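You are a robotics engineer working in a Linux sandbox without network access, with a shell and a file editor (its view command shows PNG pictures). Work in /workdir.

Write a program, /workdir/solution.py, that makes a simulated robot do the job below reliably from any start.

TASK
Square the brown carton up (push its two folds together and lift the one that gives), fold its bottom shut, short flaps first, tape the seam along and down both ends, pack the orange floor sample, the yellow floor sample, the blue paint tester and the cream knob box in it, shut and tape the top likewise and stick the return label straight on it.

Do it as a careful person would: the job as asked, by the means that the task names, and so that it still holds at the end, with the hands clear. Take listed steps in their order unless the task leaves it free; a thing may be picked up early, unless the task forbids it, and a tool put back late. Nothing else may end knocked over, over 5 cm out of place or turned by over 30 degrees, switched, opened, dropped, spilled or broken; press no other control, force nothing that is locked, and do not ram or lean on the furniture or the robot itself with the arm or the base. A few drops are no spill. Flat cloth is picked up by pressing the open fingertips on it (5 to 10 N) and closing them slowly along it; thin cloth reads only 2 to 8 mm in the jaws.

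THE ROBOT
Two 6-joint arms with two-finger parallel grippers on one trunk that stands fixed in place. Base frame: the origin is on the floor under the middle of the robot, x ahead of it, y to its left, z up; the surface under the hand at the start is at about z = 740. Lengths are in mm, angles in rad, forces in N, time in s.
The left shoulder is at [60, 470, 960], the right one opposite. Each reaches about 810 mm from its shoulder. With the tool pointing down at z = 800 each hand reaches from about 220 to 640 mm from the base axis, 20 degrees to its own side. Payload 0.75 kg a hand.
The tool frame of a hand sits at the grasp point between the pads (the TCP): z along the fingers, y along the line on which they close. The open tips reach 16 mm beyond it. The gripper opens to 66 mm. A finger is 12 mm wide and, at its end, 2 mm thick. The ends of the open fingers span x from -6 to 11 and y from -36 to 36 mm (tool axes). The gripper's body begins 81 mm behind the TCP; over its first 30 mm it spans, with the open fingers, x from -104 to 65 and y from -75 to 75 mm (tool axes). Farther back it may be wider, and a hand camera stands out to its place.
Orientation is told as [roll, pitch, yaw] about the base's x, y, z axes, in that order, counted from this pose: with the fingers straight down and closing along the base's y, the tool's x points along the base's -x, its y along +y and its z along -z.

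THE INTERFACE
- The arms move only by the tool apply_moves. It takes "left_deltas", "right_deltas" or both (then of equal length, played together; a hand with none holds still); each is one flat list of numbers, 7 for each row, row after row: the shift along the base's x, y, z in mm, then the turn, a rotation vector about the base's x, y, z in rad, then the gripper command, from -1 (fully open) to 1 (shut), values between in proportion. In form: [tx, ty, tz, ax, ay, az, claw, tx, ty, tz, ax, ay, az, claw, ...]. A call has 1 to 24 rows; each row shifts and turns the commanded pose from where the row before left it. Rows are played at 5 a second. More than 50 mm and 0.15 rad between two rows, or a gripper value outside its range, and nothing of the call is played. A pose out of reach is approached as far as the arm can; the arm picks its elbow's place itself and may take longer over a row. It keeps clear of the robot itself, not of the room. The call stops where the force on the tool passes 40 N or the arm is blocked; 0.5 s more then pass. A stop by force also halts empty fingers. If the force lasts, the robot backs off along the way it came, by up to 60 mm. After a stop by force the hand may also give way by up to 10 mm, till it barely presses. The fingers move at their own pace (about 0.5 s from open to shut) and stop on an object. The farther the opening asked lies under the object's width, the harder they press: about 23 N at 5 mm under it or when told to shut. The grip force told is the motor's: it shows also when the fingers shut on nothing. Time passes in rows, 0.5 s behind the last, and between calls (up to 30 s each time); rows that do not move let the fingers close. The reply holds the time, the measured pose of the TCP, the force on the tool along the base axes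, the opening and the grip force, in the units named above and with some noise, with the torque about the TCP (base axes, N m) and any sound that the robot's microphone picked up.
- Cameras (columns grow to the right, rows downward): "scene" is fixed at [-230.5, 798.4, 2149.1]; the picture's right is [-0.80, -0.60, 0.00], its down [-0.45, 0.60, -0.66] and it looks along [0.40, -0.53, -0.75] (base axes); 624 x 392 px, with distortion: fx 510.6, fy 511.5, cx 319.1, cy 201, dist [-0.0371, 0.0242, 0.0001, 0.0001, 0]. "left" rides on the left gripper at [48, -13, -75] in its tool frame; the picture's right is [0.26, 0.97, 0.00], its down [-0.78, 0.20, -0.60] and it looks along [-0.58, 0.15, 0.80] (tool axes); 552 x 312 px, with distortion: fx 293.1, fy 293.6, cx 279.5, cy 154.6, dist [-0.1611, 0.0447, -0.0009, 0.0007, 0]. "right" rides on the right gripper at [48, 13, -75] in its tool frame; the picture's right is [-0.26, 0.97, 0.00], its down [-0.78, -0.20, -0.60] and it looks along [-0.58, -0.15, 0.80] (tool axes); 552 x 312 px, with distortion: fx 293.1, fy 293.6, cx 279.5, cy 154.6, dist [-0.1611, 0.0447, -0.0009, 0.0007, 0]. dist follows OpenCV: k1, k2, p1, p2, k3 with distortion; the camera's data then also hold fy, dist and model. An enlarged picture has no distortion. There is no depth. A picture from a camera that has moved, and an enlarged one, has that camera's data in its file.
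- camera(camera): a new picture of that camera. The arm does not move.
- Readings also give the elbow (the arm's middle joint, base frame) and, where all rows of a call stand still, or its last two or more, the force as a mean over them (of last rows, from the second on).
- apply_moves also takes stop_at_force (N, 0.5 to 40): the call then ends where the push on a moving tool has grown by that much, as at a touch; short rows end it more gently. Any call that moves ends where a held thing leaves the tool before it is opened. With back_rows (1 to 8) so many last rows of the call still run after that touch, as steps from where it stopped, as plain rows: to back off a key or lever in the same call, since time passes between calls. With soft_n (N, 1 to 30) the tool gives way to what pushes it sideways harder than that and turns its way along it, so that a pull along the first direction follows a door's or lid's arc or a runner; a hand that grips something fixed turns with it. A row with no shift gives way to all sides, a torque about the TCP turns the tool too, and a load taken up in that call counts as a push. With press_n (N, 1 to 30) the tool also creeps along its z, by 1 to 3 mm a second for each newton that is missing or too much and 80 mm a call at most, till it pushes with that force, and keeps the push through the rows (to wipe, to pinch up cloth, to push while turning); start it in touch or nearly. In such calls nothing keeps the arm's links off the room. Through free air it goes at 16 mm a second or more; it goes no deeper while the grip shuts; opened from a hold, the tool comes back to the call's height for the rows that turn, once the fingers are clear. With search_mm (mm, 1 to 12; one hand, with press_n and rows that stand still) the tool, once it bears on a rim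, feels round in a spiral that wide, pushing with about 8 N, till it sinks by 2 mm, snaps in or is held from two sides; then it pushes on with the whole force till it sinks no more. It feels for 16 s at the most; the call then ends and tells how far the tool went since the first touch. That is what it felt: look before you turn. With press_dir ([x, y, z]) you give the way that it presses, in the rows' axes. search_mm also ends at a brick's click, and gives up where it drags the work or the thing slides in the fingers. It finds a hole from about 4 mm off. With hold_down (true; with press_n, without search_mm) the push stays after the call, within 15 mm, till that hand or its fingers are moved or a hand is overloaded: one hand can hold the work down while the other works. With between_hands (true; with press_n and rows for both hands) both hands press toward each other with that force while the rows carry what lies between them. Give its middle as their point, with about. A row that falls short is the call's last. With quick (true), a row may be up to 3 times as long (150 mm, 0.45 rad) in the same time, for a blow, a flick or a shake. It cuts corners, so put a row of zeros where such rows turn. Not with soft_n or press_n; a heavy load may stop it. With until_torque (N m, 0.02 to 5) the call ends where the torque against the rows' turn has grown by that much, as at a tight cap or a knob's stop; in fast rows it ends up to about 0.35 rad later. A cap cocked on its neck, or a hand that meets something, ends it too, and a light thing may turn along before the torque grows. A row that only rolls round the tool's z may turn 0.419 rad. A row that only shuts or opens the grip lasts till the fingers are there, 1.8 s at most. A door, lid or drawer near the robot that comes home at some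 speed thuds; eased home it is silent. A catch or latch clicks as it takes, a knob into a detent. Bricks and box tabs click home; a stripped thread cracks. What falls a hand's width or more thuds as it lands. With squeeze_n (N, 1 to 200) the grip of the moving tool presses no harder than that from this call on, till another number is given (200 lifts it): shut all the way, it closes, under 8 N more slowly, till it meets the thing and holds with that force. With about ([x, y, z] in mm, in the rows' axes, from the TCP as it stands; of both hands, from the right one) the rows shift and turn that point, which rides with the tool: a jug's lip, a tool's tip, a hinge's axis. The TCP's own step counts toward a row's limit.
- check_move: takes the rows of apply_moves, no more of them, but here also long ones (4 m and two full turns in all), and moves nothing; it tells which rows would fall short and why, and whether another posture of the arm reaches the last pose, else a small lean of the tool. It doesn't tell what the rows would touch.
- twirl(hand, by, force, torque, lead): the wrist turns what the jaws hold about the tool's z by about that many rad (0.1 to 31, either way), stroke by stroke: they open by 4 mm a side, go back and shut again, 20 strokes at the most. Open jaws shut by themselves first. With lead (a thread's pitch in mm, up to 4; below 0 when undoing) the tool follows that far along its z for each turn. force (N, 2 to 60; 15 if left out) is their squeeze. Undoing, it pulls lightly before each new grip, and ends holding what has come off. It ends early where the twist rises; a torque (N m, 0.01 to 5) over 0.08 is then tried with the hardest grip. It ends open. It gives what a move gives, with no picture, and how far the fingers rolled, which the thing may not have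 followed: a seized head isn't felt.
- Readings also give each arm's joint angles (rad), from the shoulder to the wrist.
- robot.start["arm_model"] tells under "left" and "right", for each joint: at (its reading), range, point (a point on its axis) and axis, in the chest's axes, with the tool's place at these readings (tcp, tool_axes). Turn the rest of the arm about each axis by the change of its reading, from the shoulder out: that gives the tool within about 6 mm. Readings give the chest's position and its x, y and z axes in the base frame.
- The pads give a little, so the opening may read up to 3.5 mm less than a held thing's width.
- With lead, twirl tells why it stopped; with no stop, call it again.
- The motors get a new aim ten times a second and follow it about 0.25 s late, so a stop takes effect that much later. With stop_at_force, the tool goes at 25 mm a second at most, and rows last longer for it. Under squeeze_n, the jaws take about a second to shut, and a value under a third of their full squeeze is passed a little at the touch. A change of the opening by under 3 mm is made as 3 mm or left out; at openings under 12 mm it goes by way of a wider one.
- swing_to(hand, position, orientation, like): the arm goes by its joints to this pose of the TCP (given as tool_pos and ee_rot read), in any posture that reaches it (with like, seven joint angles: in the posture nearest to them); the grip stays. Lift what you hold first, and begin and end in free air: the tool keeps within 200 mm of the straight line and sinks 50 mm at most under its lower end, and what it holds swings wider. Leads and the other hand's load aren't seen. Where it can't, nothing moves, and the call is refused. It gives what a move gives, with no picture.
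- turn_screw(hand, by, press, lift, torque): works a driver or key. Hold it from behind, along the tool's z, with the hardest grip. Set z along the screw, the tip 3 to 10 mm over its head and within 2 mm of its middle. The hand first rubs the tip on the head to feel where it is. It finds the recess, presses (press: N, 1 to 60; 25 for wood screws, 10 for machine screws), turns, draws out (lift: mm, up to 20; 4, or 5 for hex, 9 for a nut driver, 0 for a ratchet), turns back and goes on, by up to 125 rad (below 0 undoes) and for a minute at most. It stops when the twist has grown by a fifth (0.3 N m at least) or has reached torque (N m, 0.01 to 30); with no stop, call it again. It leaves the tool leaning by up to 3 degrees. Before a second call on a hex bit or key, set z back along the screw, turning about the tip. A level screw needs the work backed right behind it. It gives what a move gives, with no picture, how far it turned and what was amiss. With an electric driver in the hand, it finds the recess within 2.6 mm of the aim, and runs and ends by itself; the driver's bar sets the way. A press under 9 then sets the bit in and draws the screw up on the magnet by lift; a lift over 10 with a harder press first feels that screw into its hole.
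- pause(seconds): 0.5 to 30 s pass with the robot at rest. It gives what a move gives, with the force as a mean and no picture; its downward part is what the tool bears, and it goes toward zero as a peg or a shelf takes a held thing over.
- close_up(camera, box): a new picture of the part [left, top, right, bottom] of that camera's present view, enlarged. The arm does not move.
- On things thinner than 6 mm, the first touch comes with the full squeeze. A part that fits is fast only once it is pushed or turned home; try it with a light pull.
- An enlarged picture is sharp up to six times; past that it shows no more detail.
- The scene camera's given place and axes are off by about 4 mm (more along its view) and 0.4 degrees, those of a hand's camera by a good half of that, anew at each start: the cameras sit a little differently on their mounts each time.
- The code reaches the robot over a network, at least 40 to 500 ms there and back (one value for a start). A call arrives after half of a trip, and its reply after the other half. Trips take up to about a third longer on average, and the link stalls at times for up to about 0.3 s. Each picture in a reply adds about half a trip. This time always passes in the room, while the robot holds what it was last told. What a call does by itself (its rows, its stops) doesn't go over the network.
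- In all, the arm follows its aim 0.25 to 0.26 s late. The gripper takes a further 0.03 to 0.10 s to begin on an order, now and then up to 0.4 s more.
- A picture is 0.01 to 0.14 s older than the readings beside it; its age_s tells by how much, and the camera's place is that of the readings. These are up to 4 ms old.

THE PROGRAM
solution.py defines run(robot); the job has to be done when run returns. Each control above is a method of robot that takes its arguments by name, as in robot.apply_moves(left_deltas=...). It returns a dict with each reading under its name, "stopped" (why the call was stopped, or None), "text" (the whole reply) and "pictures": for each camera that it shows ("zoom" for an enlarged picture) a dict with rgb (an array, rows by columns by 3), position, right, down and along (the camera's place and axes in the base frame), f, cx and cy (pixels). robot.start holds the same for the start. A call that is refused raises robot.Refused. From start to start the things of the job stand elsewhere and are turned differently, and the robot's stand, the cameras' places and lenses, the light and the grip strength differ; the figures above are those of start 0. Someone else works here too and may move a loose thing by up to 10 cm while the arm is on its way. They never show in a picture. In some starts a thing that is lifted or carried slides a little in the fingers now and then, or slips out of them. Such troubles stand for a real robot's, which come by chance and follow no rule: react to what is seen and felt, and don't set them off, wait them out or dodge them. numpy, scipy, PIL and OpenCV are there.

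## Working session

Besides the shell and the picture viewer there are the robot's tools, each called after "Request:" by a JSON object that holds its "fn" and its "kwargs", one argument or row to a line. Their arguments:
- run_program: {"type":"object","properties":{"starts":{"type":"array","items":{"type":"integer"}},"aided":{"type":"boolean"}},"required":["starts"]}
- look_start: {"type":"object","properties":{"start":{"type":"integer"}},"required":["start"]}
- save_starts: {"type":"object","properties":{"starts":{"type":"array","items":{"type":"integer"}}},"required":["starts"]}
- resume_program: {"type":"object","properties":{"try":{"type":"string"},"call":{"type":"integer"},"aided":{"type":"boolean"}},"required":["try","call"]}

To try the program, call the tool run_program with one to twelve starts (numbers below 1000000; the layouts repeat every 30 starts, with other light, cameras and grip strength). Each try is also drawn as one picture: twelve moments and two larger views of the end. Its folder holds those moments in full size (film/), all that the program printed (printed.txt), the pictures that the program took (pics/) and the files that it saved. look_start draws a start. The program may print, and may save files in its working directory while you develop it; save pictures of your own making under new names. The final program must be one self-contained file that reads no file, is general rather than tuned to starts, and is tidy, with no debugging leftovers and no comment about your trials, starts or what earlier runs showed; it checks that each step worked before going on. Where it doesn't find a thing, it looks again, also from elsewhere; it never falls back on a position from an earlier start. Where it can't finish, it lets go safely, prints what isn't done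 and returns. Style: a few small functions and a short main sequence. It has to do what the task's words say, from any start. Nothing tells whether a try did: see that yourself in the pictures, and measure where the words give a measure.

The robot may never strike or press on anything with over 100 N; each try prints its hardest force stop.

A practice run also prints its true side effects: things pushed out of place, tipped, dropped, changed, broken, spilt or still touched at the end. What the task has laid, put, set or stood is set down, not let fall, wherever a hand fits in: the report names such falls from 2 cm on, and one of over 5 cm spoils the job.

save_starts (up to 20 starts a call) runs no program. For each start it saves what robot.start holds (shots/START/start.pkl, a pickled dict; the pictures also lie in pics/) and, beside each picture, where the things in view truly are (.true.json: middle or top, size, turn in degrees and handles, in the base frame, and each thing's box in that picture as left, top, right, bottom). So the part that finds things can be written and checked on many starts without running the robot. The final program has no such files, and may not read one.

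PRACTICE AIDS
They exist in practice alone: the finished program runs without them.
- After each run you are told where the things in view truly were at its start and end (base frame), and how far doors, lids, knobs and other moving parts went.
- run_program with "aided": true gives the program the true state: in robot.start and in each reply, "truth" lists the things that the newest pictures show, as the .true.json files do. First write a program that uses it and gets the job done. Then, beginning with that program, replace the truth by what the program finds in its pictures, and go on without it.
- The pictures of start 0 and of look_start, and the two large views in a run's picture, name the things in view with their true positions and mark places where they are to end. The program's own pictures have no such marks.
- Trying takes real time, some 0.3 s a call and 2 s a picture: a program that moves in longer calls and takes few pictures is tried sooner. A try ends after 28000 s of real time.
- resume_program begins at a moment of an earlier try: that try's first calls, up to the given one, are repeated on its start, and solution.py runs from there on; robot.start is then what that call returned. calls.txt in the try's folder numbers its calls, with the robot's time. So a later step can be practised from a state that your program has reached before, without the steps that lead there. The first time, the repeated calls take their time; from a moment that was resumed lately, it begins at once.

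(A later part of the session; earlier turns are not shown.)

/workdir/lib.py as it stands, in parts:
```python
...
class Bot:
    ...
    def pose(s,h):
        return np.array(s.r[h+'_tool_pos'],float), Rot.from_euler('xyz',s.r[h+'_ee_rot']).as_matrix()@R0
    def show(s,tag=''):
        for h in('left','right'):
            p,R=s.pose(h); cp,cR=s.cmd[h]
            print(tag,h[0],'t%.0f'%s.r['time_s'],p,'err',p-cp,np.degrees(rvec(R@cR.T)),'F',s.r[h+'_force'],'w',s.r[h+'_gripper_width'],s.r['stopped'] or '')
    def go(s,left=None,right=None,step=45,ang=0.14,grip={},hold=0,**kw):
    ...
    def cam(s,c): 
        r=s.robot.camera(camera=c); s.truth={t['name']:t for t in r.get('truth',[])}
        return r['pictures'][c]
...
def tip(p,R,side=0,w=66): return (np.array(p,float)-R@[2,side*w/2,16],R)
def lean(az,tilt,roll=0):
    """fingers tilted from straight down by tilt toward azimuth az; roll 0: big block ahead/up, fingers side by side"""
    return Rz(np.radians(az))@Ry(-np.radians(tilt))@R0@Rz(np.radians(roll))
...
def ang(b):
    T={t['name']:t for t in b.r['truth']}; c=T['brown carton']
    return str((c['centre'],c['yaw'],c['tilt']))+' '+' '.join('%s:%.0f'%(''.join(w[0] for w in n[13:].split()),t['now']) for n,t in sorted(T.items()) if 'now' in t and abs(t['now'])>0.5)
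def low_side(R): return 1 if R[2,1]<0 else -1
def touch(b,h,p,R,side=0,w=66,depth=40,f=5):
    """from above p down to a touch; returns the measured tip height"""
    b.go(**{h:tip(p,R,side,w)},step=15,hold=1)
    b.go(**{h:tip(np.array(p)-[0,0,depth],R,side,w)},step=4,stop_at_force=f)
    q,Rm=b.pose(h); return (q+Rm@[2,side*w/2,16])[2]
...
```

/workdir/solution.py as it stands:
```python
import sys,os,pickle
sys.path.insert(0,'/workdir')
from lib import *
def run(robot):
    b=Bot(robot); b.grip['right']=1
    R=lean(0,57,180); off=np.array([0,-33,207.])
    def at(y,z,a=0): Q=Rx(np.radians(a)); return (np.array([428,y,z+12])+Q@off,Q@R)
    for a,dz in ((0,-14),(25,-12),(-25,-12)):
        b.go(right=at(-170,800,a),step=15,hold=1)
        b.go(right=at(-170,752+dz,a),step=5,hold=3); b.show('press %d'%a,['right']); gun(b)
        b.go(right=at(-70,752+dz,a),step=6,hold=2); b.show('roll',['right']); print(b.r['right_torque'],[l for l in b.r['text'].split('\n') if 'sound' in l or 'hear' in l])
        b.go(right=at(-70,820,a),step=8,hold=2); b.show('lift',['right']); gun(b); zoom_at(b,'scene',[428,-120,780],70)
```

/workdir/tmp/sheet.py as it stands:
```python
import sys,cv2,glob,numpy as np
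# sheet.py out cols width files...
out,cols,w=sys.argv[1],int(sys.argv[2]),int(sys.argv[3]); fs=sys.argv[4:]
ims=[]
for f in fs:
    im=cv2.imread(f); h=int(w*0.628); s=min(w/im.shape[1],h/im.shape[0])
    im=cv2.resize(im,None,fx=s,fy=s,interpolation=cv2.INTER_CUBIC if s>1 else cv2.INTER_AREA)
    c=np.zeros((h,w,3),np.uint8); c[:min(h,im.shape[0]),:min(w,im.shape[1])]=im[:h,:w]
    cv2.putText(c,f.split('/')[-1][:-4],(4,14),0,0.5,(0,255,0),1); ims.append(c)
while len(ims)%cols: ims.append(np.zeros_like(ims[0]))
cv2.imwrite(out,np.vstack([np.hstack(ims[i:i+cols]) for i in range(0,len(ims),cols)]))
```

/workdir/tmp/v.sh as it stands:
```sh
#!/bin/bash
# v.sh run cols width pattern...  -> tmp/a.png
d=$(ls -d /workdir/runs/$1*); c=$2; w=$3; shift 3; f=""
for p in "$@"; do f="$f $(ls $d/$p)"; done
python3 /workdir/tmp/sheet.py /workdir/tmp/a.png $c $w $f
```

Request:
{"fn": "resume_program", "kwargs": {
  "try": "runs/018_start20",
  "call": 49,
  "aided": true
}}

```text
start 20: the program ran to its end; ended at 100 s after 24 calls; force stops 0; side effects: sample carton left is still touched; tape gun is still touched; picture: runs/019_start20/film.png
truly, at the start (base frame, mm): brown carton middle [428.0, 70.0, 742.0], turned -90.0 degrees; orange floor sample middle [304.0, 298.0, 750.0], turned 29.0 degrees; brown carton inside top [383.0, 70.0, 823.0], turned -90.0 degrees; yellow floor sample middle [416.0, 275.0, 750.0], turned -92.0 degrees; blue paint tester middle [637.0, 248.0, 760.0], turned 18.0 degrees; cream knob box middle [484.0, 366.0, 759.0], turned -83.0 degrees; return label middle [648.0, -200.0, 815.0], turned -90.0 degrees; brown carton back bottom flap middle [337.0, -90.0, 751.0], turned to 0.0 degrees (shut 90.0, open 0.0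); brown carton front bottom flap middle [337.0, 70.0, 742.0], turned to 0.0 degrees (shut 90.0, open 0.0); brown carton back wall middle [428.0, -90.0, 751.0], turned to 178.0 degrees (shut 90.0, open 0.0); brown carton left bottom flap middle [341.0, 100.0, 748.0], turned to 0.0 degrees (shut 90.0, open 0.0); brown carton left wall middle [428.0, 100.0, 748.0], turned to 2.0 degrees (shut 90.0, open 0.0); brown carton left top flap middle [515.0, 100.0, 748.0], turned to 0.0 degrees (shut 90.0, open 0.0); brown carton back top flap middle [519.0, -90.0, 751.0], turned to 0.0 degrees (shut 90.0, open 0.0); brown carton front top flap middle [519.0, 70.0, 742.0], turned to 0.0 degrees (shut 90.0, open 0.0); red tape gun middle [452.0, -318.0, 769.0], turned 5.0 degrees
truly, at the end (base frame, mm): brown carton middle [436.0, 65.0, 742.0], turned -91.0 degrees; orange floor sample middle [304.0, 298.0, 750.0], turned 29.0 degrees; brown carton inside top [392.0, 66.0, 823.0], turned -91.0 degrees; yellow floor sample middle [416.0, 275.0, 750.0], turned -92.0 degrees; blue paint tester middle [637.0, 248.0, 760.0], turned 18.0 degrees; cream knob box middle [484.0, 366.0, 759.0], turned -83.0 degrees; return label middle [648.0, -200.0, 815.0], turned -90.0 degrees; brown carton left wall middle [437.0, 95.0, 748.0], turned to 2.0 degrees (shut 90.0, open 0.0); brown carton left bottom flap middle [350.0, 97.0, 748.0], turned to 0.0 degrees (shut 90.0, open 0.0); red tape gun middle [441.0, -56.0, 972.0], turned -92.0 degrees; brown carton left top flap middle [525.0, 93.0, 748.0], turned to 0.0 degrees (shut 90.0, open 0.0); brown carton front bottom flap middle [345.0, 67.0, 742.0], turned to 0.0 degrees (shut 90.0, open 0.0); brown carton front top flap middle [528.0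, 62.0, 742.0], turned to 0.0 degrees (shut 90.0, open 0.0); brown carton back wall middle [433.0, -95.0, 751.0], turned to 178.0 degrees (shut 90.0, open 0.0); brown carton back bottom flap middle [341.0, -93.0, 751.0], turned to 0.0 degrees (shut 90.0, open 0.0); brown carton back top flap middle [524.0, -97.0, 751.0], turned to 0.0 degrees (shut 90.0, open 0.0)
truly, parts that move: brown carton back bottom flap turns from 90 (shut) to 0 (open) degrees: 0 at the start, 0 to 0 on the way, 0 at the end; brown carton front bottom flap turns from 90 (shut) to 0 (open) degrees: 0 at the start, 0 to 0 on the way, 0 at the end; brown carton back wall turns from 90 (shut) to 0 (open) degrees: 178 at the start, 178 to 178 on the way, 178 at the end; brown carton left bottom flap turns from 90 (shut) to 0 (open) degrees: 0 at the start, 0 to 0 on the way, 0 at the end; brown carton left wall turns from 90 (shut) to 0 (open) degrees: 2 at the start, 2 to 2 on the way, 2 at the end; brown carton left top flap turns from 90 (shut) to 0 (open) degrees: 0 at the start, 0 to 0 on the way, 0 at the end; brown carton back top flap turns from 90 (shut) to 0 (open) degrees: 0 at the start, 0 to 0 on the way, 0 at the end; brown carton front top flap turns from 90 (shut) to 0 (open) degrees: 0 at the start, 0 to 0.1 on the way, 0 at the end
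press 0 r [ 426.6 -203.8  979.7] err [-1.4 -0.8 22.7] [ 2.1 -1.2  0.2] F [0.1, 2.0, -1.7] w 21.7 
gun {'centre': [440.0, -221.0, 915.0], 'size': [307.0, 125.0, 58.0], 'yaw': 55.0, 'tilt': 91, 'foot_top_z': [761.0, 1070.0], 'handles': [[439.0, -206.0, 1009.0]]} []
roll r [ 427.1 -106.9  973.7] err [-0.9 -3.9 16.7] [ 1.5 -0.8  0.2] F [-3.1, -6.0, -4.4] w 21.7 
[0.14, 0.06, 0.12] []
lift r [ 427.7 -101.5 1039.8] err [-0.3  1.5  0.8] [-0.1 -0.   0.3] F [-0.1, 1.1, -8.2] w 21.7 
gun {'centre': [440.0, -122.0, 976.0], 'size': [307.0, 125.0, 58.0], 'yaw': -121.0, 'tilt': 89, 'foot_top_z': [821.0, 1131.0], 'handles': [[441.0, -103.0, 1069.0]]} []
press 25 r [ 425.7 -286.5  950.2] err [-2.3  0.9 24.5] [ 1.4 -1.1  0.2] F [0.7, 0.6, -1.1] w 21.7 
gun {'centre': [440.0, -273.0, 885.0], 'size': [307.0, 125.0, 58.0], 'yaw': 88.0, 'tilt': 91, 'foot_top_z': [719.0, 1052.0], 'handles': [[438.0, -298.0, 977.0]]} []
roll r [ 424.9 -191.1  943.7] err [-3.1 -3.7 18. ] [ 0.9 -0.7 -0.1] F [-3.0, -5.0, -2.8] w 21.7 
[-0.08, 0.11, 0.14] []
lift r [ 427.3 -188.2 1010.6] err [-0.7 -0.8  4.9] [-0.2  0.1 -0.3] F [1.3, 1.4, -8.3] w 21.7 
gun {'centre': [440.0, -179.0, 945.0], 'size': [307.0, 125.0, 58.0], 'yaw': 91.0, 'tilt': 90, 'foot_top_z': [779.0, 1110.0], 'handles': [[440.0, -201.0, 1037.0]]} []
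press -25 r [ 427.6 -112.3  973.3] err [-0.4  0.1 19.7] [ 2.7 -0.5  0.5] F [-0.2, 0.1, -1.3] w 21.7 
gun {'centre': [440.0, -155.0, 922.0], 'size': [307.0, 125.0, 58.0], 'yaw': -90.0, 'tilt': 90, 'foot_top_z': [756.0, 1088.0], 'handles': [[440.0, -102.0, 1001.0]]} []
roll r [428.2 -13.8 970.1] err [ 0.2 -1.4 16.5] [ 1.8 -0.7  0.8] F [-2.3, -8.6, -3.4] w 21.7 
[0.19, -0.08, 0.1] []
lift r [ 429.5   -8.4 1026.5] err [ 1.5  4.  -7.1] [0.1 0.3 0.8] F [1.3, 2.4, -6.9] w 21.7 
gun {'centre': [441.0, -56.0, 972.0], 'size': [307.0, 125.0, 58.0], 'yaw': -92.0, 'tilt': 89, 'foot_top_z': [806.0, 1138.0], 'handles': [[442.0, 0.0, 1049.0]]} []
```

```bash
cd /workdir; mkdir -p tmp/cmdlog; cat >> lib.py <<'EOF'
import pickle,os
def _key(r): return '/workdir/tmp/cmdlog/%s.pkl'%'_'.join('%.0f'%v for v in list(r['left_tool_pos'])+list(r['right_tool_pos']))
_init0=Bot.__init__
def _init(s,robot):
    _init0(s,robot)
    import glob
    if s.r['time_s']>0.5:
        here=np.r_[s.r['left_tool_pos'],s.r['right_tool_pos']]; best=None
        for f in glob.glob('/workdir/tmp/cmdlog/*.pkl'):
            for t,p,cmd,grip in pickle.load(open(f,'rb')):
                d=np.abs(p-here).max()+abs(t-s.r['time_s'])
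                if best is None or d<best[0]: best=(d,cmd,grip)
        if best and best[0]<4: s.cmd,s.grip=best[1:]
        print('resume match',best and best[0])
    s.log=[]; s.logf='/workdir/tmp/cmdlog/%s.pkl'%os.path.basename(os.getcwd())
Bot.__init__=_init
_play0=_play
def _play(s,*a,**k):
    r=_play0(s,*a,**k); s.log.append((s.r['time_s'],np.r_[s.r['left_tool_pos'],s.r['right_tool_pos']],dict(s.cmd),dict(s.grip)))
    pickle.dump(s.log,open(s.logf,'wb')); return r
Bot.play=_play
EOF
sed -i 's/def at(y,z,a=0): Q=Rx(np.radians(a)); return (np.array(\[428,y,z+12\])/def at(y,z,a=0): Q=Rx(np.radians(a)); return (np.array([428,y,z+12-20])/' solution.py; grep -n "def at" solution.py
```

```text
7:    def at(y,z,a=0): Q=Rx(np.radians(a)); return (np.array([428,y,z+12-20])+Q@off,Q@R)
```

Request:
{"fn": "resume_program", "kwargs": {
  "try": "runs/018_start20",
  "call": 49,
  "aided": true
}}

```text
start 20: the program ran to its end; ended at 100 s after 24 calls; force stops 0; side effects: tape gun is still touched; picture: runs/020_start20/film.png
truly, at the start (base frame, mm): brown carton middle [428.0, 70.0, 742.0], turned -90.0 degrees; orange floor sample middle [304.0, 298.0, 750.0], turned 29.0 degrees; brown carton inside top [383.0, 70.0, 823.0], turned -90.0 degrees; yellow floor sample middle [416.0, 275.0, 750.0], turned -92.0 degrees; blue paint tester middle [637.0, 248.0, 760.0], turned 18.0 degrees; cream knob box middle [484.0, 366.0, 759.0], turned -83.0 degrees; return label middle [648.0, -200.0, 815.0], turned -90.0 degrees; brown carton back bottom flap middle [337.0, -90.0, 751.0], turned to 0.0 degrees (shut 90.0, open 0.0); brown carton front bottom flap middle [337.0, 70.0, 742.0], turned to 0.0 degrees (shut 90.0, open 0.0);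 brown carton back wall middle [428.0, -90.0, 751.0], turned to 178.0 degrees (shut 90.0, open 0.0); brown carton left bottom flap middle [341.0, 100.0, 748.0], turned to 0.0 degrees (shut 90.0, open 0.0); brown carton left wall middle [428.0, 100.0, 748.0], turned to 2.0 degrees (shut 90.0, open 0.0); brown carton left top flap middle [515.0, 100.0, 748.0], turned to 0.0 degrees (shut 90.0, open 0.0); brown carton back top flap middle [519.0, -90.0, 751.0], turned to 0.0 degrees (shut 90.0, open 0.0); brown carton front top flap middle [519.0, 70.0, 742.0], turned to 0.0 degrees (shut 90.0, open 0.0); red tape gun middle [452.0, -318.0, 769.0], turned 5.0 degrees
truly, at the end (base frame, mm): brown carton middle [437.0, 65.0, 742.0], turned -92.0 degrees; orange floor sample middle [304.0, 298.0, 750.0], turned 29.0 degrees; brown carton inside top [392.0, 66.0, 823.0], turned -92.0 degrees; yellow floor sample middle [416.0, 275.0, 750.0], turned -92.0 degrees; blue paint tester middle [637.0, 248.0, 760.0], turned 18.0 degrees; cream knob box middle [484.0, 366.0, 759.0], turned -83.0 degrees; return label middle [648.0, -200.0, 815.0], turned -90.0 degrees; brown carton left wall middle [438.0, 95.0, 748.0], turned to 2.0 degrees (shut 90.0, open 0.0); red tape gun middle [440.0, -55.0, 959.0], turned -94.0 degrees; brown carton left bottom flap middle [350.0, 97.0, 748.0], turned to 0.0 degrees (shut 90.0, open 0.0); brown carton left top flap middle [525.0, 92.0, 748.0], turned to 0.0 degrees (shut 90.0, open 0.0); brown carton front bottom flap middle [346.0, 67.0, 742.0], turned to 0.0 degrees (shut 90.0, open 0.0); brown carton front top flap middle [528.0, 62.0, 742.0], turned to 0.1 degrees (shut 90.0, open 0.0); brown carton back wall middle [433.0, -95.0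, 751.0], turned to 178.0 degrees (shut 90.0, open 0.0); brown carton back bottom flap middle [341.0, -93.0, 751.0], turned to 0.0 degrees (shut 90.0, open 0.0); brown carton back top flap middle [524.0, -98.0, 751.0], turned to 0.0 degrees (shut 90.0, open 0.0)
truly, parts that move: brown carton back bottom flap turns from 90 (shut) to 0 (open) degrees: 0 at the start, 0 to 0 on the way, 0 at the end; brown carton front bottom flap turns from 90 (shut) to 0 (open) degrees: 0 at the start, 0 to 0 on the way, 0 at the end; brown carton back wall turns from 90 (shut) to 0 (open) degrees: 178 at the start, 178 to 178 on the way, 178 at the end; brown carton left bottom flap turns from 90 (shut) to 0 (open) degrees: 0 at the start, 0 to 0 on the way, 0 at the end; brown carton left wall turns from 90 (shut) to 0 (open) degrees: 2 at the start, 2 to 2 on the way, 2 at the end; brown carton left top flap turns from 90 (shut) to 0 (open) degrees: 0 at the start, 0 to 0 on the way, 0 at the end; brown carton back top flap turns from 90 (shut) to 0 (open) degrees: 0 at the start, 0 to 0 on the way, 0 at the end; brown carton front top flap turns from 90 (shut) to 0 (open) degrees: 0 at the start, 0 to 0.1 on the way, 0.1 at the end
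resume match None
press 0 r [ 428.9 -201.3  968.4] err [ 0.9  1.7 31.4] [ 3.1 -2.  -0. ] F [-1.2, 0.8, 4.8] w 21.7 
gun {'centre': [443.0, -217.0, 904.0], 'size': [307.0, 125.0, 58.0], 'yaw': 54.0, 'tilt': 92, 'foot_top_z': [748.0, 1061.0], 'handles': [[440.0, -203.0, 998.0]]} []
roll r [ 432.3 -105.6  968.2] err [ 4.3 -2.6 31.2] [ 3.4 -2.2 -0.4] F [-2.4, -5.4, 5.8] w 21.7 
[0.35, 0.13, 0.12] []
lift r [ 427.1 -101.6 1019.8] err [-0.9  1.4  0.8] [-0.2  0.2  0.5] F [-0.2, 1.1, -8.3] w 21.7 
gun {'centre': [439.0, -122.0, 956.0], 'size': [307.0, 125.0, 58.0], 'yaw': -137.0, 'tilt': 89, 'foot_top_z': [801.0, 1111.0], 'handles': [[440.0, -103.0, 1049.0]]} []
press 25 r [ 427.2 -286.3  931.9] err [-0.8  1.1 26.2] [ 2.8 -1.2 -1.1] F [-0.2, -0.1, 2.2] w 21.7 
gun {'centre': [441.0, -271.0, 868.0], 'size': [307.0, 125.0, 58.0], 'yaw': 88.0, 'tilt': 91, 'foot_top_z': [702.0, 1034.0], 'handles': [[439.0, -299.0, 959.0]]} []
roll r [ 427.7 -190.1  929.8] err [-0.3 -2.7 24.1] [ 3.7 -0.9 -2. ] F [-2.5, -4.6, 2.1] w 21.7 
[0.45, 0.14, 0.15] []
lift r [ 426.6 -188.6  991.4] err [-1.4 -1.2  5.7] [-0.4 -0.1 -0.6] F [0.7, 1.5, -8.1] w 21.7 
gun {'centre': [439.0, -179.0, 926.0], 'size': [307.0, 125.0, 58.0], 'yaw': 91.0, 'tilt': 90, 'foot_top_z': [760.0, 1091.0], 'handles': [[440.0, -201.0, 1018.0]]} []
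press -25 r [ 428.7 -109.4  963.8] err [ 0.7  3.  30.2] [ 1.3 -1.5  1.8] F [-1.2, 1.6, 6.1] w 21.7 
gun {'centre': [442.0, -153.0, 914.0], 'size': [307.0, 125.0, 58.0], 'yaw': -87.0, 'tilt': 90, 'foot_top_z': [748.0, 1080.0], 'handles': [[440.0, -98.0, 992.0]]} []
roll r [432.9 -14.9 961.3] err [ 4.9 -2.5 27.7] [-0.5 -1.5  2. ] F [-3.2, -9.2, 4.2] w 21.7 
[-0.47, -0.15, 0.13] []
lift r [ 429.3   -9.3 1007.4] err [ 1.3  3.1 -6.2] [0.1 0.2 0.7] F [1.4, 4.9, -7.5] w 21.7 
gun {'centre': [440.0, -55.0, 958.0], 'size': [307.0, 125.0, 58.0], 'yaw': -94.0, 'tilt': 88, 'foot_top_z': [792.0, 1125.0], 'handles': [[442.0, 2.0, 1034.0]]} []
```

```bash
cd /workdir; tmp/v.sh 020 2 620 'pics/*zoom.png' 'film/11*'
```

```text
(no output)
```

View /workdir/tmp/a.png

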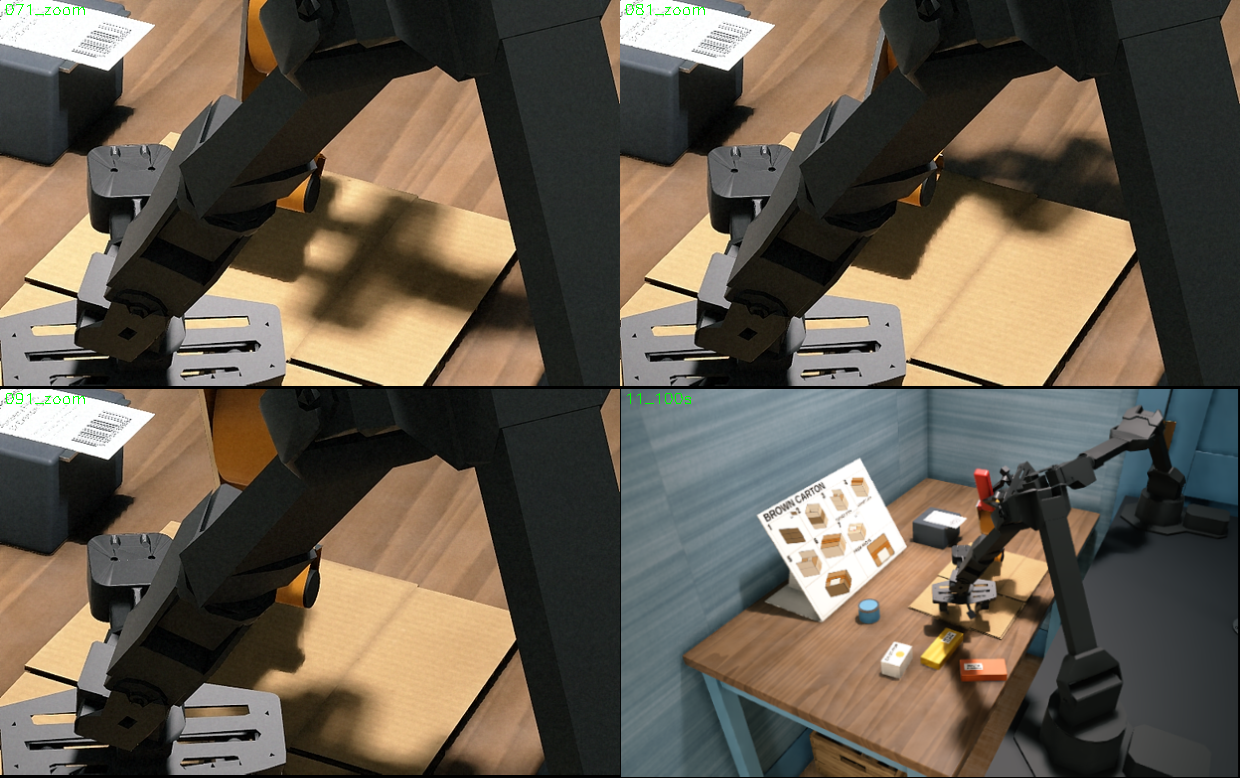

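```bash
cd /workdir
cat > solution.py <<'EOF'
import sys,os,pickle
sys.path.insert(0,'/workdir')
from lib import *
def run(robot):
    b=Bot(robot)
    RR=lean(15,30,-90); sd=low_side(RR); RL=lean(-70,40)
    b.go(left=tip([445,0,800],RL)); b.go(left=tip([445,-105,790],RL))
    z1=touch(b,'left',[445,-105,775],RL); b.go(left=tip([445,-105,z1-14],RL),step=6,hold=2); b.show('pin',['left'])
    b.go(right=tip([280,-125,900],RR,sd)); b.go(right=tip([280,-125,770],RR,sd))
    z2=touch(b,'right',[280,-125,765],RR,sd); print(z1,z2)
    b.go(right=tip([285,-125,z2+8],RR,sd),step=5,hold=1); b.show('low',['right']); b.cam('scene')
    def E(ph,r=66): ph=np.radians(ph); return [377.5-r*np.cos(ph),-125,748+r*np.sin(ph)+min(ph*60,8)]
    for top in (50,75,100):
        b.play({'right':[tip(E(t),RR,sd) for t in range(0,top+1,5)]},step=8,hold=2); b.show(str(top)); print(ang(b))
        b.play({'right':[tip(E(t),RR,sd) for t in range(top,-1,-5)]},step=8,hold=2); print('   rest',ang(b))
    b.cam('right')
EOF
```

```text
(no output)
```

Request:
{"fn": "run_program", "kwargs": {
  "starts": [20],
  "aided": true
}}

```text
start 20: the program ran to its end; ended at 47 s after 20 calls; force stops 0; side effects: sample carton back is still touched; sample carton back bottom is still touched; picture: runs/021_start20/film.png
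truly, at the start (base frame, mm): brown carton middle [428.0, 70.0, 742.0], turned -90.0 degrees; orange floor sample middle [304.0, 298.0, 750.0], turned 29.0 degrees; brown carton inside top [383.0, 70.0, 823.0], turned -90.0 degrees; yellow floor sample middle [416.0, 275.0, 750.0], turned -92.0 degrees; blue paint tester middle [637.0, 248.0, 760.0], turned 18.0 degrees; cream knob box middle [484.0, 366.0, 759.0], turned -83.0 degrees; return label middle [648.0, -200.0, 815.0], turned -90.0 degrees; brown carton back bottom flap middle [337.0, -90.0, 751.0], turned to 0.0 degrees (shut 90.0, open 0.0); brown carton front bottom flap middle [337.0, 70.0, 742.0], turned to 0.0 degrees (shut 90.0, open 0.0); brown carton back wall middle [428.0, -90.0, 751.0], turned to 178.0 degrees (shut 90.0, open 0.0); brown carton left bottom flap middle [341.0, 100.0, 748.0], turned to 0.0 degrees (shut 90.0, open 0.0); brown carton left wall middle [428.0, 100.0, 748.0], turned to 2.0 degrees (shut 90.0, open 0.0); brown carton left top flap middle [515.0, 100.0, 748.0], turned to 0.0 degrees (shut 90.0, open 0.0); brown carton back top flap middle [519.0, -90.0, 751.0], turned to 0.0 degrees (shut 90.0, open 0.0); brown carton front top flap middle [519.0, 70.0, 742.0], turned to 0.0 degrees (shut 90.0, open 0.0); red tape gun middle [452.0, -318.0, 769.0], turned 5.0 degrees
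truly, at the end (base frame, mm): brown carton middle [424.0, 61.0, 743.0], turned -84.0 degrees; orange floor sample middle [304.0, 298.0, 750.0], turned 29.0 degrees; brown carton inside top [380.0, 55.0, 825.0], turned -84.0 degrees; yellow floor sample middle [416.0, 275.0, 750.0], turned -92.0 degrees; blue paint tester middle [637.0, 248.0, 760.0], turned 18.0 degrees; cream knob box middle [484.0, 366.0, 759.0], turned -83.0 degrees; return label middle [648.0, -200.0, 815.0], turned -90.0 degrees; brown carton back wall middle [441.0, -98.0, 751.0], turned to 178.0 degrees (shut 90.0, open 0.0); brown carton back bottom flap middle [350.0, -107.0, 750.0], turned to 0.2 degrees (shut 90.0, open 0.0); brown carton back top flap middle [532.0, -89.0, 751.0], turned to 0.0 degrees (shut 90.0, open 0.0); brown carton front bottom flap middle [334.0, 52.0, 743.0], turned to -0.0 degrees (shut 90.0, open 0.0); brown carton front top flap middle [515.0, 71.0, 743.0], turned to -0.0 degrees (shut 90.0, open 0.0); brown carton left wall middle [421.0, 91.0, 750.0], turned to 2.0 degrees (shut 90.0, open 0.0); brown carton left top flap middle [508.0, 100.0, 750.0], turned to 0.0 degrees (shut 90.0, open 0.0); brown carton left bottom flap middle [334.0, 82.0, 750.0], turned to 0.0 degrees (shut 90.0, open 0.0); red tape gun middle [452.0, -318.0, 769.0], turned 5.0 degrees
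truly, parts that move: brown carton back bottom flap turns from 90 (shut) to 0 (open) degrees: 0 at the start, 0 to 0.2 on the way, 0.2 at the end; brown carton front bottom flap turns from 90 (shut) to 0 (open) degrees: 0 at the start, 0 to 0 on the way, -0 at the end; brown carton back wall turns from 90 (shut) to 0 (open) degrees: 178 at the start, 178 to 178 on the way, 178 at the end; brown carton left bottom flap turns from 90 (shut) to 0 (open) degrees: 0 at the start, 0 to 0 on the way, 0 at the end; brown carton left wall turns from 90 (shut) to 0 (open) degrees: 2 at the start, 2 to 2 on the way, 2 at the end; brown carton left top flap turns from 90 (shut) to 0 (open) degrees: 0 at the start, 0 to 0 on the way, 0 at the end; brown carton back top flap turns from 90 (shut) to 0 (open) degrees: 0 at the start, 0 to 0 on the way, 0 at the end; brown carton front top flap turns from 90 (shut) to 0 (open) degrees: 0 at the start, 0 to 0 on the way, -0 at the end
pin l [444.1 -99.1 770.5] err [ 2.1 -2.3 13.5] [-0.6 -0.1  0. ] F [-6.3, 8.3, 7.4] w 65.8 
757.4957924250497 739.8699623192214
low r [ 300.5 -124.7  770.6] err [-3.9 -7.  -7.6] [-1.4  0.9  0. ] F [-0.9, -0.2, -3.1] w 66.0 
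50 l [446.2 -98.7 771.1] err [ 4.2 -1.9 14.1] [-0.8 -0.4  0.2] F [-1.2, 1.0, 0.7] w 66.0 
50 r [ 350.1 -124.2  826.1] err [ -4.3  -6.5 -10.8] [-1.4  1.1 -0.3] F [-0.4, -0.4, -4.7] w 66.0 
([426.0, 61.0, 745.0], -85.0, 2) bw:178 lw:2
   rest ([426.0, 61.0, 744.0], -85.0, 1) bw:178 lw:2
75 l [446.1 -98.9 771.4] err [ 4.1 -2.1 14.4] [-0.9 -0.3  0.1] F [-0.4, 0.5, 0.4] w 66.0 
75 r [ 375.9 -122.   842.4] err [-3.9 -4.3 -7.7] [-1.   1.  -0.3] F [-1.9, -1.2, -1.9] w 66.0 
([426.0, 61.0, 744.0], -86.0, 1) bw:178 lw:2
   rest ([426.0, 61.0, 744.0], -86.0, 1) bw:178 lw:2
100 l [449.6 -96.9 771.4] err [ 7.6 -0.1 14.4] [-1.   0.   0.9] F [1.5, 0.0, 0.9] w 65.9 
100 r [ 402.9 -118.9  850.3] err [-5.4 -1.2 -1.1] [-0.5  0.6  0.1] F [-5.8, -4.6, 1.7] w 65.8 
([424.0, 61.0, 744.0], -84.0, 1) bw:178 lw:2
   rest ([424.0, 61.0, 743.0], -84.0, 1) bw:178 lw:2
```

```bash
cd /workdir; cat >> lib.py <<'EOF'
def extra(r): return [l for l in r['text'].split('\n') if not l.startswith(('left_','right_','chest','time_s','left joints','right joints'))]
def press(b,h,n,d=(0,0,-1),rows=6,**kw):
    b.r=b.robot.apply_moves(**{h+'_deltas':([0]*6+[b.grip[h]])*rows},press_n=n,press_dir=list(map(float,d)),**kw); print('press',extra(b.r)); b.show('press',[h])
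EOF
cat > solution.py <<'EOF'
import sys,os,pickle
sys.path.insert(0,'/workdir')
from lib import *
def run(robot):
    b=Bot(robot)
    RR=lean(15,30,-90); sd=low_side(RR); RL=lean(-70,40)
    b.go(left=tip([445,0,800],RL)); b.go(left=tip([445,-115,790],RL)); b.go(left=tip([445,-115,750],RL),step=8,hold=1); b.show('near',['left'])
    press(b,'left',12,hold_down=True); print(b.r.keys())
    r=robot.check_move(left_deltas=[0]*6+[-1]); print(r['text'])
    b.go(right=tip([275,-120,900],RR,sd)); b.go(right=tip([275,-120,770],RR,sd))
    z2=touch(b,'right',[275,-120,765],RR,sd); print(z2)
    b.go(right=tip([280,-120,z2+11],RR,sd),step=5,hold=1); b.show('low'); b.cam('scene')
    def E(ph,r=66): ph=np.radians(ph); return [377.5-r*np.cos(ph),-120,750+r*np.sin(ph)+min(ph*60,8)]
    for top in (50,75,100):
        b.play({'right':[tip(E(t),RR,sd) for t in range(0,top+1,5)]},step=8,hold=2); b.show(str(top)); print(ang(b))
        b.play({'right':[tip(E(t),RR,sd) for t in range(top,-1,-5)]},step=8,hold=2); print('   rest',ang(b))
    b.cam('right')
    b.go(left=tip([445,-115,850],RL),hold=3); b.show('after',['left']); print(extra(b.r))
EOF
```

```text
(no output)
```

Request:
{"fn": "run_program", "kwargs": {
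  "starts": [20],
  "aided": true
}}

```text
start 20: the program ran to its end; ended at 48 s after 21 calls; force stops 0; side effects: sample carton back bottom is still touched; picture: runs/022_start20/film.png
truly, at the start (base frame, mm): brown carton middle [428.0, 70.0, 742.0], turned -90.0 degrees; orange floor sample middle [304.0, 298.0, 750.0], turned 29.0 degrees; brown carton inside top [383.0, 70.0, 823.0], turned -90.0 degrees; yellow floor sample middle [416.0, 275.0, 750.0], turned -92.0 degrees; blue paint tester middle [637.0, 248.0, 760.0], turned 18.0 degrees; cream knob box middle [484.0, 366.0, 759.0], turned -83.0 degrees; return label middle [648.0, -200.0, 815.0], turned -90.0 degrees; brown carton back bottom flap middle [337.0, -90.0, 751.0], turned to 0.0 degrees (shut 90.0, open 0.0); brown carton front bottom flap middle [337.0, 70.0, 742.0], turned to 0.0 degrees (shut 90.0, open 0.0); brown carton back wall middle [428.0, -90.0, 751.0], turned to 178.0 degrees (shut 90.0, open 0.0); brown carton left bottom flap middle [341.0, 100.0, 748.0], turned to 0.0 degrees (shut 90.0, open 0.0); brown carton left wall middle [428.0, 100.0, 748.0], turned to 2.0 degrees (shut 90.0, open 0.0); brown carton left top flap middle [515.0, 100.0, 748.0], turned to 0.0 degrees (shut 90.0, open 0.0); brown carton back top flap middle [519.0, -90.0, 751.0], turned to 0.0 degrees (shut 90.0, open 0.0); brown carton front top flap middle [519.0, 70.0, 742.0], turned to 0.0 degrees (shut 90.0, open 0.0); red tape gun middle [452.0, -318.0, 769.0], turned 5.0 degrees
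truly, at the end (base frame, mm): brown carton middle [433.0, 69.0, 742.0], turned -89.0 degrees; orange floor sample middle [304.0, 298.0, 750.0], turned 29.0 degrees; brown carton inside top [388.0, 68.0, 824.0], turned -89.0 degrees; yellow floor sample middle [416.0, 275.0, 750.0], turned -92.0 degrees; blue paint tester middle [637.0, 248.0, 760.0], turned 18.0 degrees; cream knob box middle [484.0, 366.0, 759.0], turned -83.0 degrees; return label middle [648.0, -200.0, 815.0], turned -90.0 degrees; brown carton back bottom flap middle [343.0, -92.0, 751.0], turned to 0.0 degrees (shut 90.0, open 0.0); brown carton back wall middle [434.0, -91.0, 751.0], turned to 178.0 degrees (shut 90.0, open 0.0); brown carton back top flap middle [526.0, -90.0, 751.0], turned to 0.0 degrees (shut 90.0, open 0.0); brown carton front bottom flap middle [342.0, 68.0, 742.0], turned to -0.0 degrees (shut 90.0, open 0.0); brown carton front top flap middle [524.0, 69.0, 742.0], turned to -0.0 degrees (shut 90.0, open 0.0); brown carton left wall middle [433.0, 99.0, 748.0], turned to 2.0 degrees (shut 90.0, open 0.0); brown carton left bottom flap middle [345.0, 98.0, 748.0], turned to 0.0 degrees (shut 90.0, open 0.0); brown carton left top flap middle [520.0, 100.0, 748.0], turned to 0.0 degrees (shut 90.0, open 0.0); red tape gun middle [452.0, -318.0, 769.0], turned 5.0 degrees
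truly, parts that move: brown carton back bottom flap turns from 90 (shut) to 0 (open) degrees: 0 at the start, 0 to 0 on the way, 0 at the end; brown carton front bottom flap turns from 90 (shut) to 0 (open) degrees: 0 at the start, 0 to 0 on the way, -0 at the end; brown carton back wall turns from 90 (shut) to 0 (open) degrees: 178 at the start, 178 to 178 on the way, 178 at the end; brown carton left bottom flap turns from 90 (shut) to 0 (open) degrees: 0 at the start, 0 to 0 on the way, 0 at the end; brown carton left wall turns from 90 (shut) to 0 (open) degrees: 2 at the start, 2 to 2 on the way, 2 at the end; brown carton left top flap turns from 90 (shut) to 0 (open) degrees: 0 at the start, 0 to 0 on the way, 0 at the end; brown carton back top flap turns from 90 (shut) to 0 (open) degrees: 0 at the start, 0 to 0 on the way, 0 at the end; brown carton front top flap turns from 90 (shut) to 0 (open) degrees: 0 at the start, 0 to 0 on the way, -0 at the end
near l [ 441.2 -106.7  770.1] err [-0.8  0.1  6.6] [-0.6 -0.1 -0.7] F [-7.2, 6.9, 10.4] w 65.8 
press []
press l [ 442.8 -109.   770.1] err [ 0.8 -2.2  6.6] [-1.1 -0.5 -0.8] F [-2.1, 3.7, 11.1] w 65.8 
dict_keys(['stopped', 'text', 'time_s', 'left_tool_pos', 'left_ee_rot', 'left_force', 'left_mean force', 'left_still pressing with', 'left_torque', 'left_gripper_width', 'left_grip_force', 'left_joint angles', 'left_elbow', 'right_tool_pos', 'right_ee_rot', 'right_force', 'right_mean force', 'right_torque', 'right_gripper_width', 'right_grip_force', 'right_joint angles', 'right_elbow', "left joints allow a turn about the tool's z of", 'chest position', 'chest axes', 'truth', 'pictures'])
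every row is in reach
739.7016387683233
low l [ 443.3 -109.9  769.8] err [ 1.3 -3.1  6.3] [-1.4 -0.9 -0.8] F [-3.7, 4.8, 13.1] w 65.8 
low r [ 295.3 -117.   774.1] err [-4.1 -4.3 -7. ] [-1.   0.7  0.2] F [0.9, 1.6, -3.7] w 66.0 
50 l [ 443.5 -110.1  769.8] err [ 1.5 -3.3  6.3] [-1.4 -0.8 -0.8] F [-5.0, 5.2, 12.2] w 65.8 
50 r [ 349.9 -115.9  828. ] err [ -4.5  -3.2 -10.9] [-1.2  1.   0.2] F [0.5, 1.1, -3.6] w 66.0 
([434.0, 61.0, 746.0], -90.0, 2) bw:178 lw:2
   rest ([435.0, 61.0, 746.0], -90.0, 2) bw:178 lw:2
75 l [ 444.6 -110.5  769.4] err [ 2.6 -3.7  5.9] [-1.5 -1.4 -1.3] F [-5.5, 6.4, 12.9] w 65.8 
75 r [ 375.1 -115.8  843.7] err [-4.7 -3.1 -8.4] [-0.9  0.9  0.2] F [-1.8, -2.1, -2.3] w 66.0 
([435.0, 61.0, 746.0], -90.0, 2) bw:178 lw:2
   rest ([435.0, 61.0, 746.0], -90.0, 2) bw:178 lw:2
100 l [ 449.9 -109.   770.3] err [ 7.9 -2.2  6.8] [-2.4 -0.1  1.1] F [-3.1, 5.1, 13.8] w 65.2 
100 r [ 396.4 -108.3  852.3] err [-11.9   4.4  -1.1] [-0.5  0.7  1.1] F [-8.8, -5.8, 1.9] w 65.3 
([436.0, 63.0, 746.0], -89.0, 2) bw:178 lw:2
   rest ([436.0, 63.0, 746.0], -89.0, 2) bw:178 lw:2
after l [439.6 -98.8 824.8] err [ -2.4   8.  -38.7] [ 1.3  1.5 -0.1] F [3.4, -3.2, -3.3] w 66.0 
[]
```

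```bash
cd /workdir; cat >> lib.py <<'EOF'
def tipz(b,h,side=0,w=None):
    q,Rm=b.pose(h); w=b.r[h+'_gripper_width'] if w is None else w
    return q+Rm@[2,side*w/2,16]
def claw(w): return 1-2*w/66.
EOF
cat > solution.py <<'EOF'
import sys,os,pickle
sys.path.insert(0,'/workdir')
from lib import *
def run(robot):
    b=Bot(robot)
    RR=lean(0,16,-90); sd=low_side(RR); RL=lean(-75,48)
    b.go(left=tip([443,0,800],RL)); b.go(left=tip([443,-65,790],RL)); b.go(left=tip([443,-65,732],RL),step=8,hold=2); b.show('pin',['left']); print(tipz(b,'left'))
    y=-100
    b.go(right=tip([275,y,900],RR,sd)); b.go(right=tip([275,y,770],RR,sd))
    b.go(right=tip([280,y,736],RR,sd),step=6,hold=1); b.show('low',['right']); print(tipz(b,'right',sd))
    b.go(right=tip([312,y,741],RR,sd),step=6,hold=1); b.show('in',['right']); print(tipz(b,'right',sd)); b.cam('scene')
    def E(ph,r=66): ph=np.radians(ph); return [377.5-r*np.cos(ph),y,742+r*np.sin(ph)+min(ph*60,12)]
    for lo,top in ((0,25),(25,50),(50,70)):
        b.play({'right':[tip(E(t),RR,sd) for t in range(lo,top+1,5)]},step=8,hold=1); b.show(str(top)); print(tipz(b,'right',sd),ang(b))
    b.cam('right')
EOF
```

```text
(no output)
```

Request:
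{"fn": "run_program", "kwargs": {
  "starts": [20],
  "aided": true
}}

```text
start 20: the program ran to its end; ended at 21 s after 12 calls; force stops 0; side effects: sample carton back is still touched; sample carton back top is still touched; picture: runs/023_start20/film.png
truly, at the start (base frame, mm): brown carton middle [428.0, 70.0, 742.0], turned -90.0 degrees; orange floor sample middle [304.0, 298.0, 750.0], turned 29.0 degrees; brown carton inside top [383.0, 70.0, 823.0], turned -90.0 degrees; yellow floor sample middle [416.0, 275.0, 750.0], turned -92.0 degrees; blue paint tester middle [637.0, 248.0, 760.0], turned 18.0 degrees; cream knob box middle [484.0, 366.0, 759.0], turned -83.0 degrees; return label middle [648.0, -200.0, 815.0], turned -90.0 degrees; brown carton back bottom flap middle [337.0, -90.0, 751.0], turned to 0.0 degrees (shut 90.0, open 0.0); brown carton front bottom flap middle [337.0, 70.0, 742.0], turned to 0.0 degrees (shut 90.0, open 0.0); brown carton back wall middle [428.0, -90.0, 751.0], turned to 178.0 degrees (shut 90.0, open 0.0); brown carton left bottom flap middle [341.0, 100.0, 748.0], turned to 0.0 degrees (shut 90.0, open 0.0); brown carton left wall middle [428.0, 100.0, 748.0], turned to 2.0 degrees (shut 90.0, open 0.0); brown carton left top flap middle [515.0, 100.0, 748.0], turned to 0.0 degrees (shut 90.0, open 0.0); brown carton back top flap middle [519.0, -90.0, 751.0], turned to 0.0 degrees (shut 90.0, open 0.0); brown carton front top flap middle [519.0, 70.0, 742.0], turned to 0.0 degrees (shut 90.0, open 0.0); red tape gun middle [452.0, -318.0, 769.0], turned 5.0 degrees
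truly, at the end (base frame, mm): brown carton middle [425.0, 69.0, 746.0], turned -89.0 degrees; orange floor sample middle [304.0, 298.0, 750.0], turned 29.0 degrees; brown carton inside top [381.0, 65.0, 827.0], turned -89.0 degrees; yellow floor sample middle [416.0, 275.0, 750.0], turned -92.0 degrees; blue paint tester middle [637.0, 248.0, 760.0], turned 18.0 degrees; cream knob box middle [484.0, 366.0, 759.0], turned -83.0 degrees; return label middle [648.0, -200.0, 815.0], turned -90.0 degrees; brown carton back wall middle [429.0, -91.0, 749.0], turned to 178.0 degrees (shut 90.0, open 0.0); brown carton back top flap middle [521.0, -89.0, 749.0], turned to 0.0 degrees (shut 90.0, open 0.0); brown carton back bottom flap middle [338.0, -94.0, 750.0], turned to -0.2 degrees (shut 90.0, open 0.0); brown carton front top flap middle [517.0, 71.0, 746.0], turned to 0.3 degrees (shut 90.0, open 0.0); brown carton left wall middle [425.0, 98.0, 753.0], turned to 2.0 degrees (shut 90.0, open 0.0); brown carton front bottom flap middle [334.0, 66.0, 746.0], turned to -0.0 degrees (shut 90.0, open 0.0); brown carton left top flap middle [512.0, 101.0, 753.0], turned to 0.0 degrees (shut 90.0, open 0.0); brown carton left bottom flap middle [337.0, 96.0, 753.0], turned to 0.0 degrees (shut 90.0, open 0.0); red tape gun middle [452.0, -318.0, 769.0], turned 5.0 degrees
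truly, parts that move: brown carton back bottom flap turns from 90 (shut) to 0 (open) degrees: 0 at the start, -0.2 to 0.4 on the way, -0.2 at the end; brown carton front bottom flap turns from 90 (shut) to 0 (open) degrees: 0 at the start, 0 to 0 on the way, -0 at the end; brown carton back wall turns from 90 (shut) to 0 (open) degrees: 178 at the start, 178 to 178 on the way, 178 at the end; brown carton left bottom flap turns from 90 (shut) to 0 (open) degrees: 0 at the start, 0 to 0 on the way, 0 at the end; brown carton left wall turns from 90 (shut) to 0 (open) degrees: 2 at the start, 2 to 2 on the way, 2 at the end; brown carton left top flap turns from 90 (shut) to 0 (open) degrees: 0 at the start, 0 to 0 on the way, 0 at the end; brown carton back top flap turns from 90 (shut) to 0 (open) degrees: 0 at the start, 0 to 0 on the way, 0 at the end; brown carton front top flap turns from 90 (shut) to 0 (open) degrees: 0 at the start, 0 to 0.3 on the way, 0.3 at the end
pin l [441.  -64.7 767. ] err [ 0.7 -9.9 22.8] [-2.2 -1.8 -1.7] F [-4.2, 1.7, 16.9] w 65.8 
[443.8 -75.4 755.3]
low r [ 303.6 -100.   766.2] err [-3.7 -2.   5.7] [-0.   1.5  0.2] F [0.2, -0.6, 2.5] w 66.0 
[ 275.7 -102.1  742.4]
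in r [ 324.6 -100.6  766.1] err [-14.7  -2.6   0.6] [-0.8  2.1  1. ] F [-7.8, -6.8, 2.8] w 66.0 
[ 296.4 -103.4  742.7]
25 l [443.6 -64.1 766.9] err [ 3.3 -9.3 22.7] [-2.2 -1.7 -1.3] F [-1.4, 0.9, 15.0] w 66.0 
25 r [ 337.7 -105.2  797.4] err [-7.3 -7.2 -9. ] [-1.5  2.4  0. ] F [0.7, -0.2, -3.3] w 66.0 
[ 309.4 -107.9  774.2] ([425.0, 69.0, 746.0], -89.0, 2) bw:178 lw:2
50 l [443.8 -64.1 766.9] err [ 3.5 -9.3 22.7] [-2.2 -1.7 -1.3] F [-1.8, 1.2, 14.8] w 66.0 
50 r [ 355.4 -104.3  818.8] err [ -7.   -6.3 -10.2] [-1.5  2.5  0. ] F [0.2, 0.2, -3.3] w 66.0 
[ 327.1 -107.   795.6] ([425.0, 69.0, 746.0], -89.0, 2) bw:178 lw:2
70 l [444.  -64.2 767. ] err [ 3.7 -9.4 22.8] [-2.2 -1.7 -1.3] F [-1.5, 0.5, 14.1] w 66.0 
70 r [ 375.9 -102.3  836.1] err [-6.3 -4.3 -4.4] [-0.9  2.2  0.1] F [-1.5, -2.8, -1.7] w 66.0 
[ 347.7 -104.7  812.7] ([425.0, 69.0, 746.0], -89.0, 2) bw:178 lw:2
```

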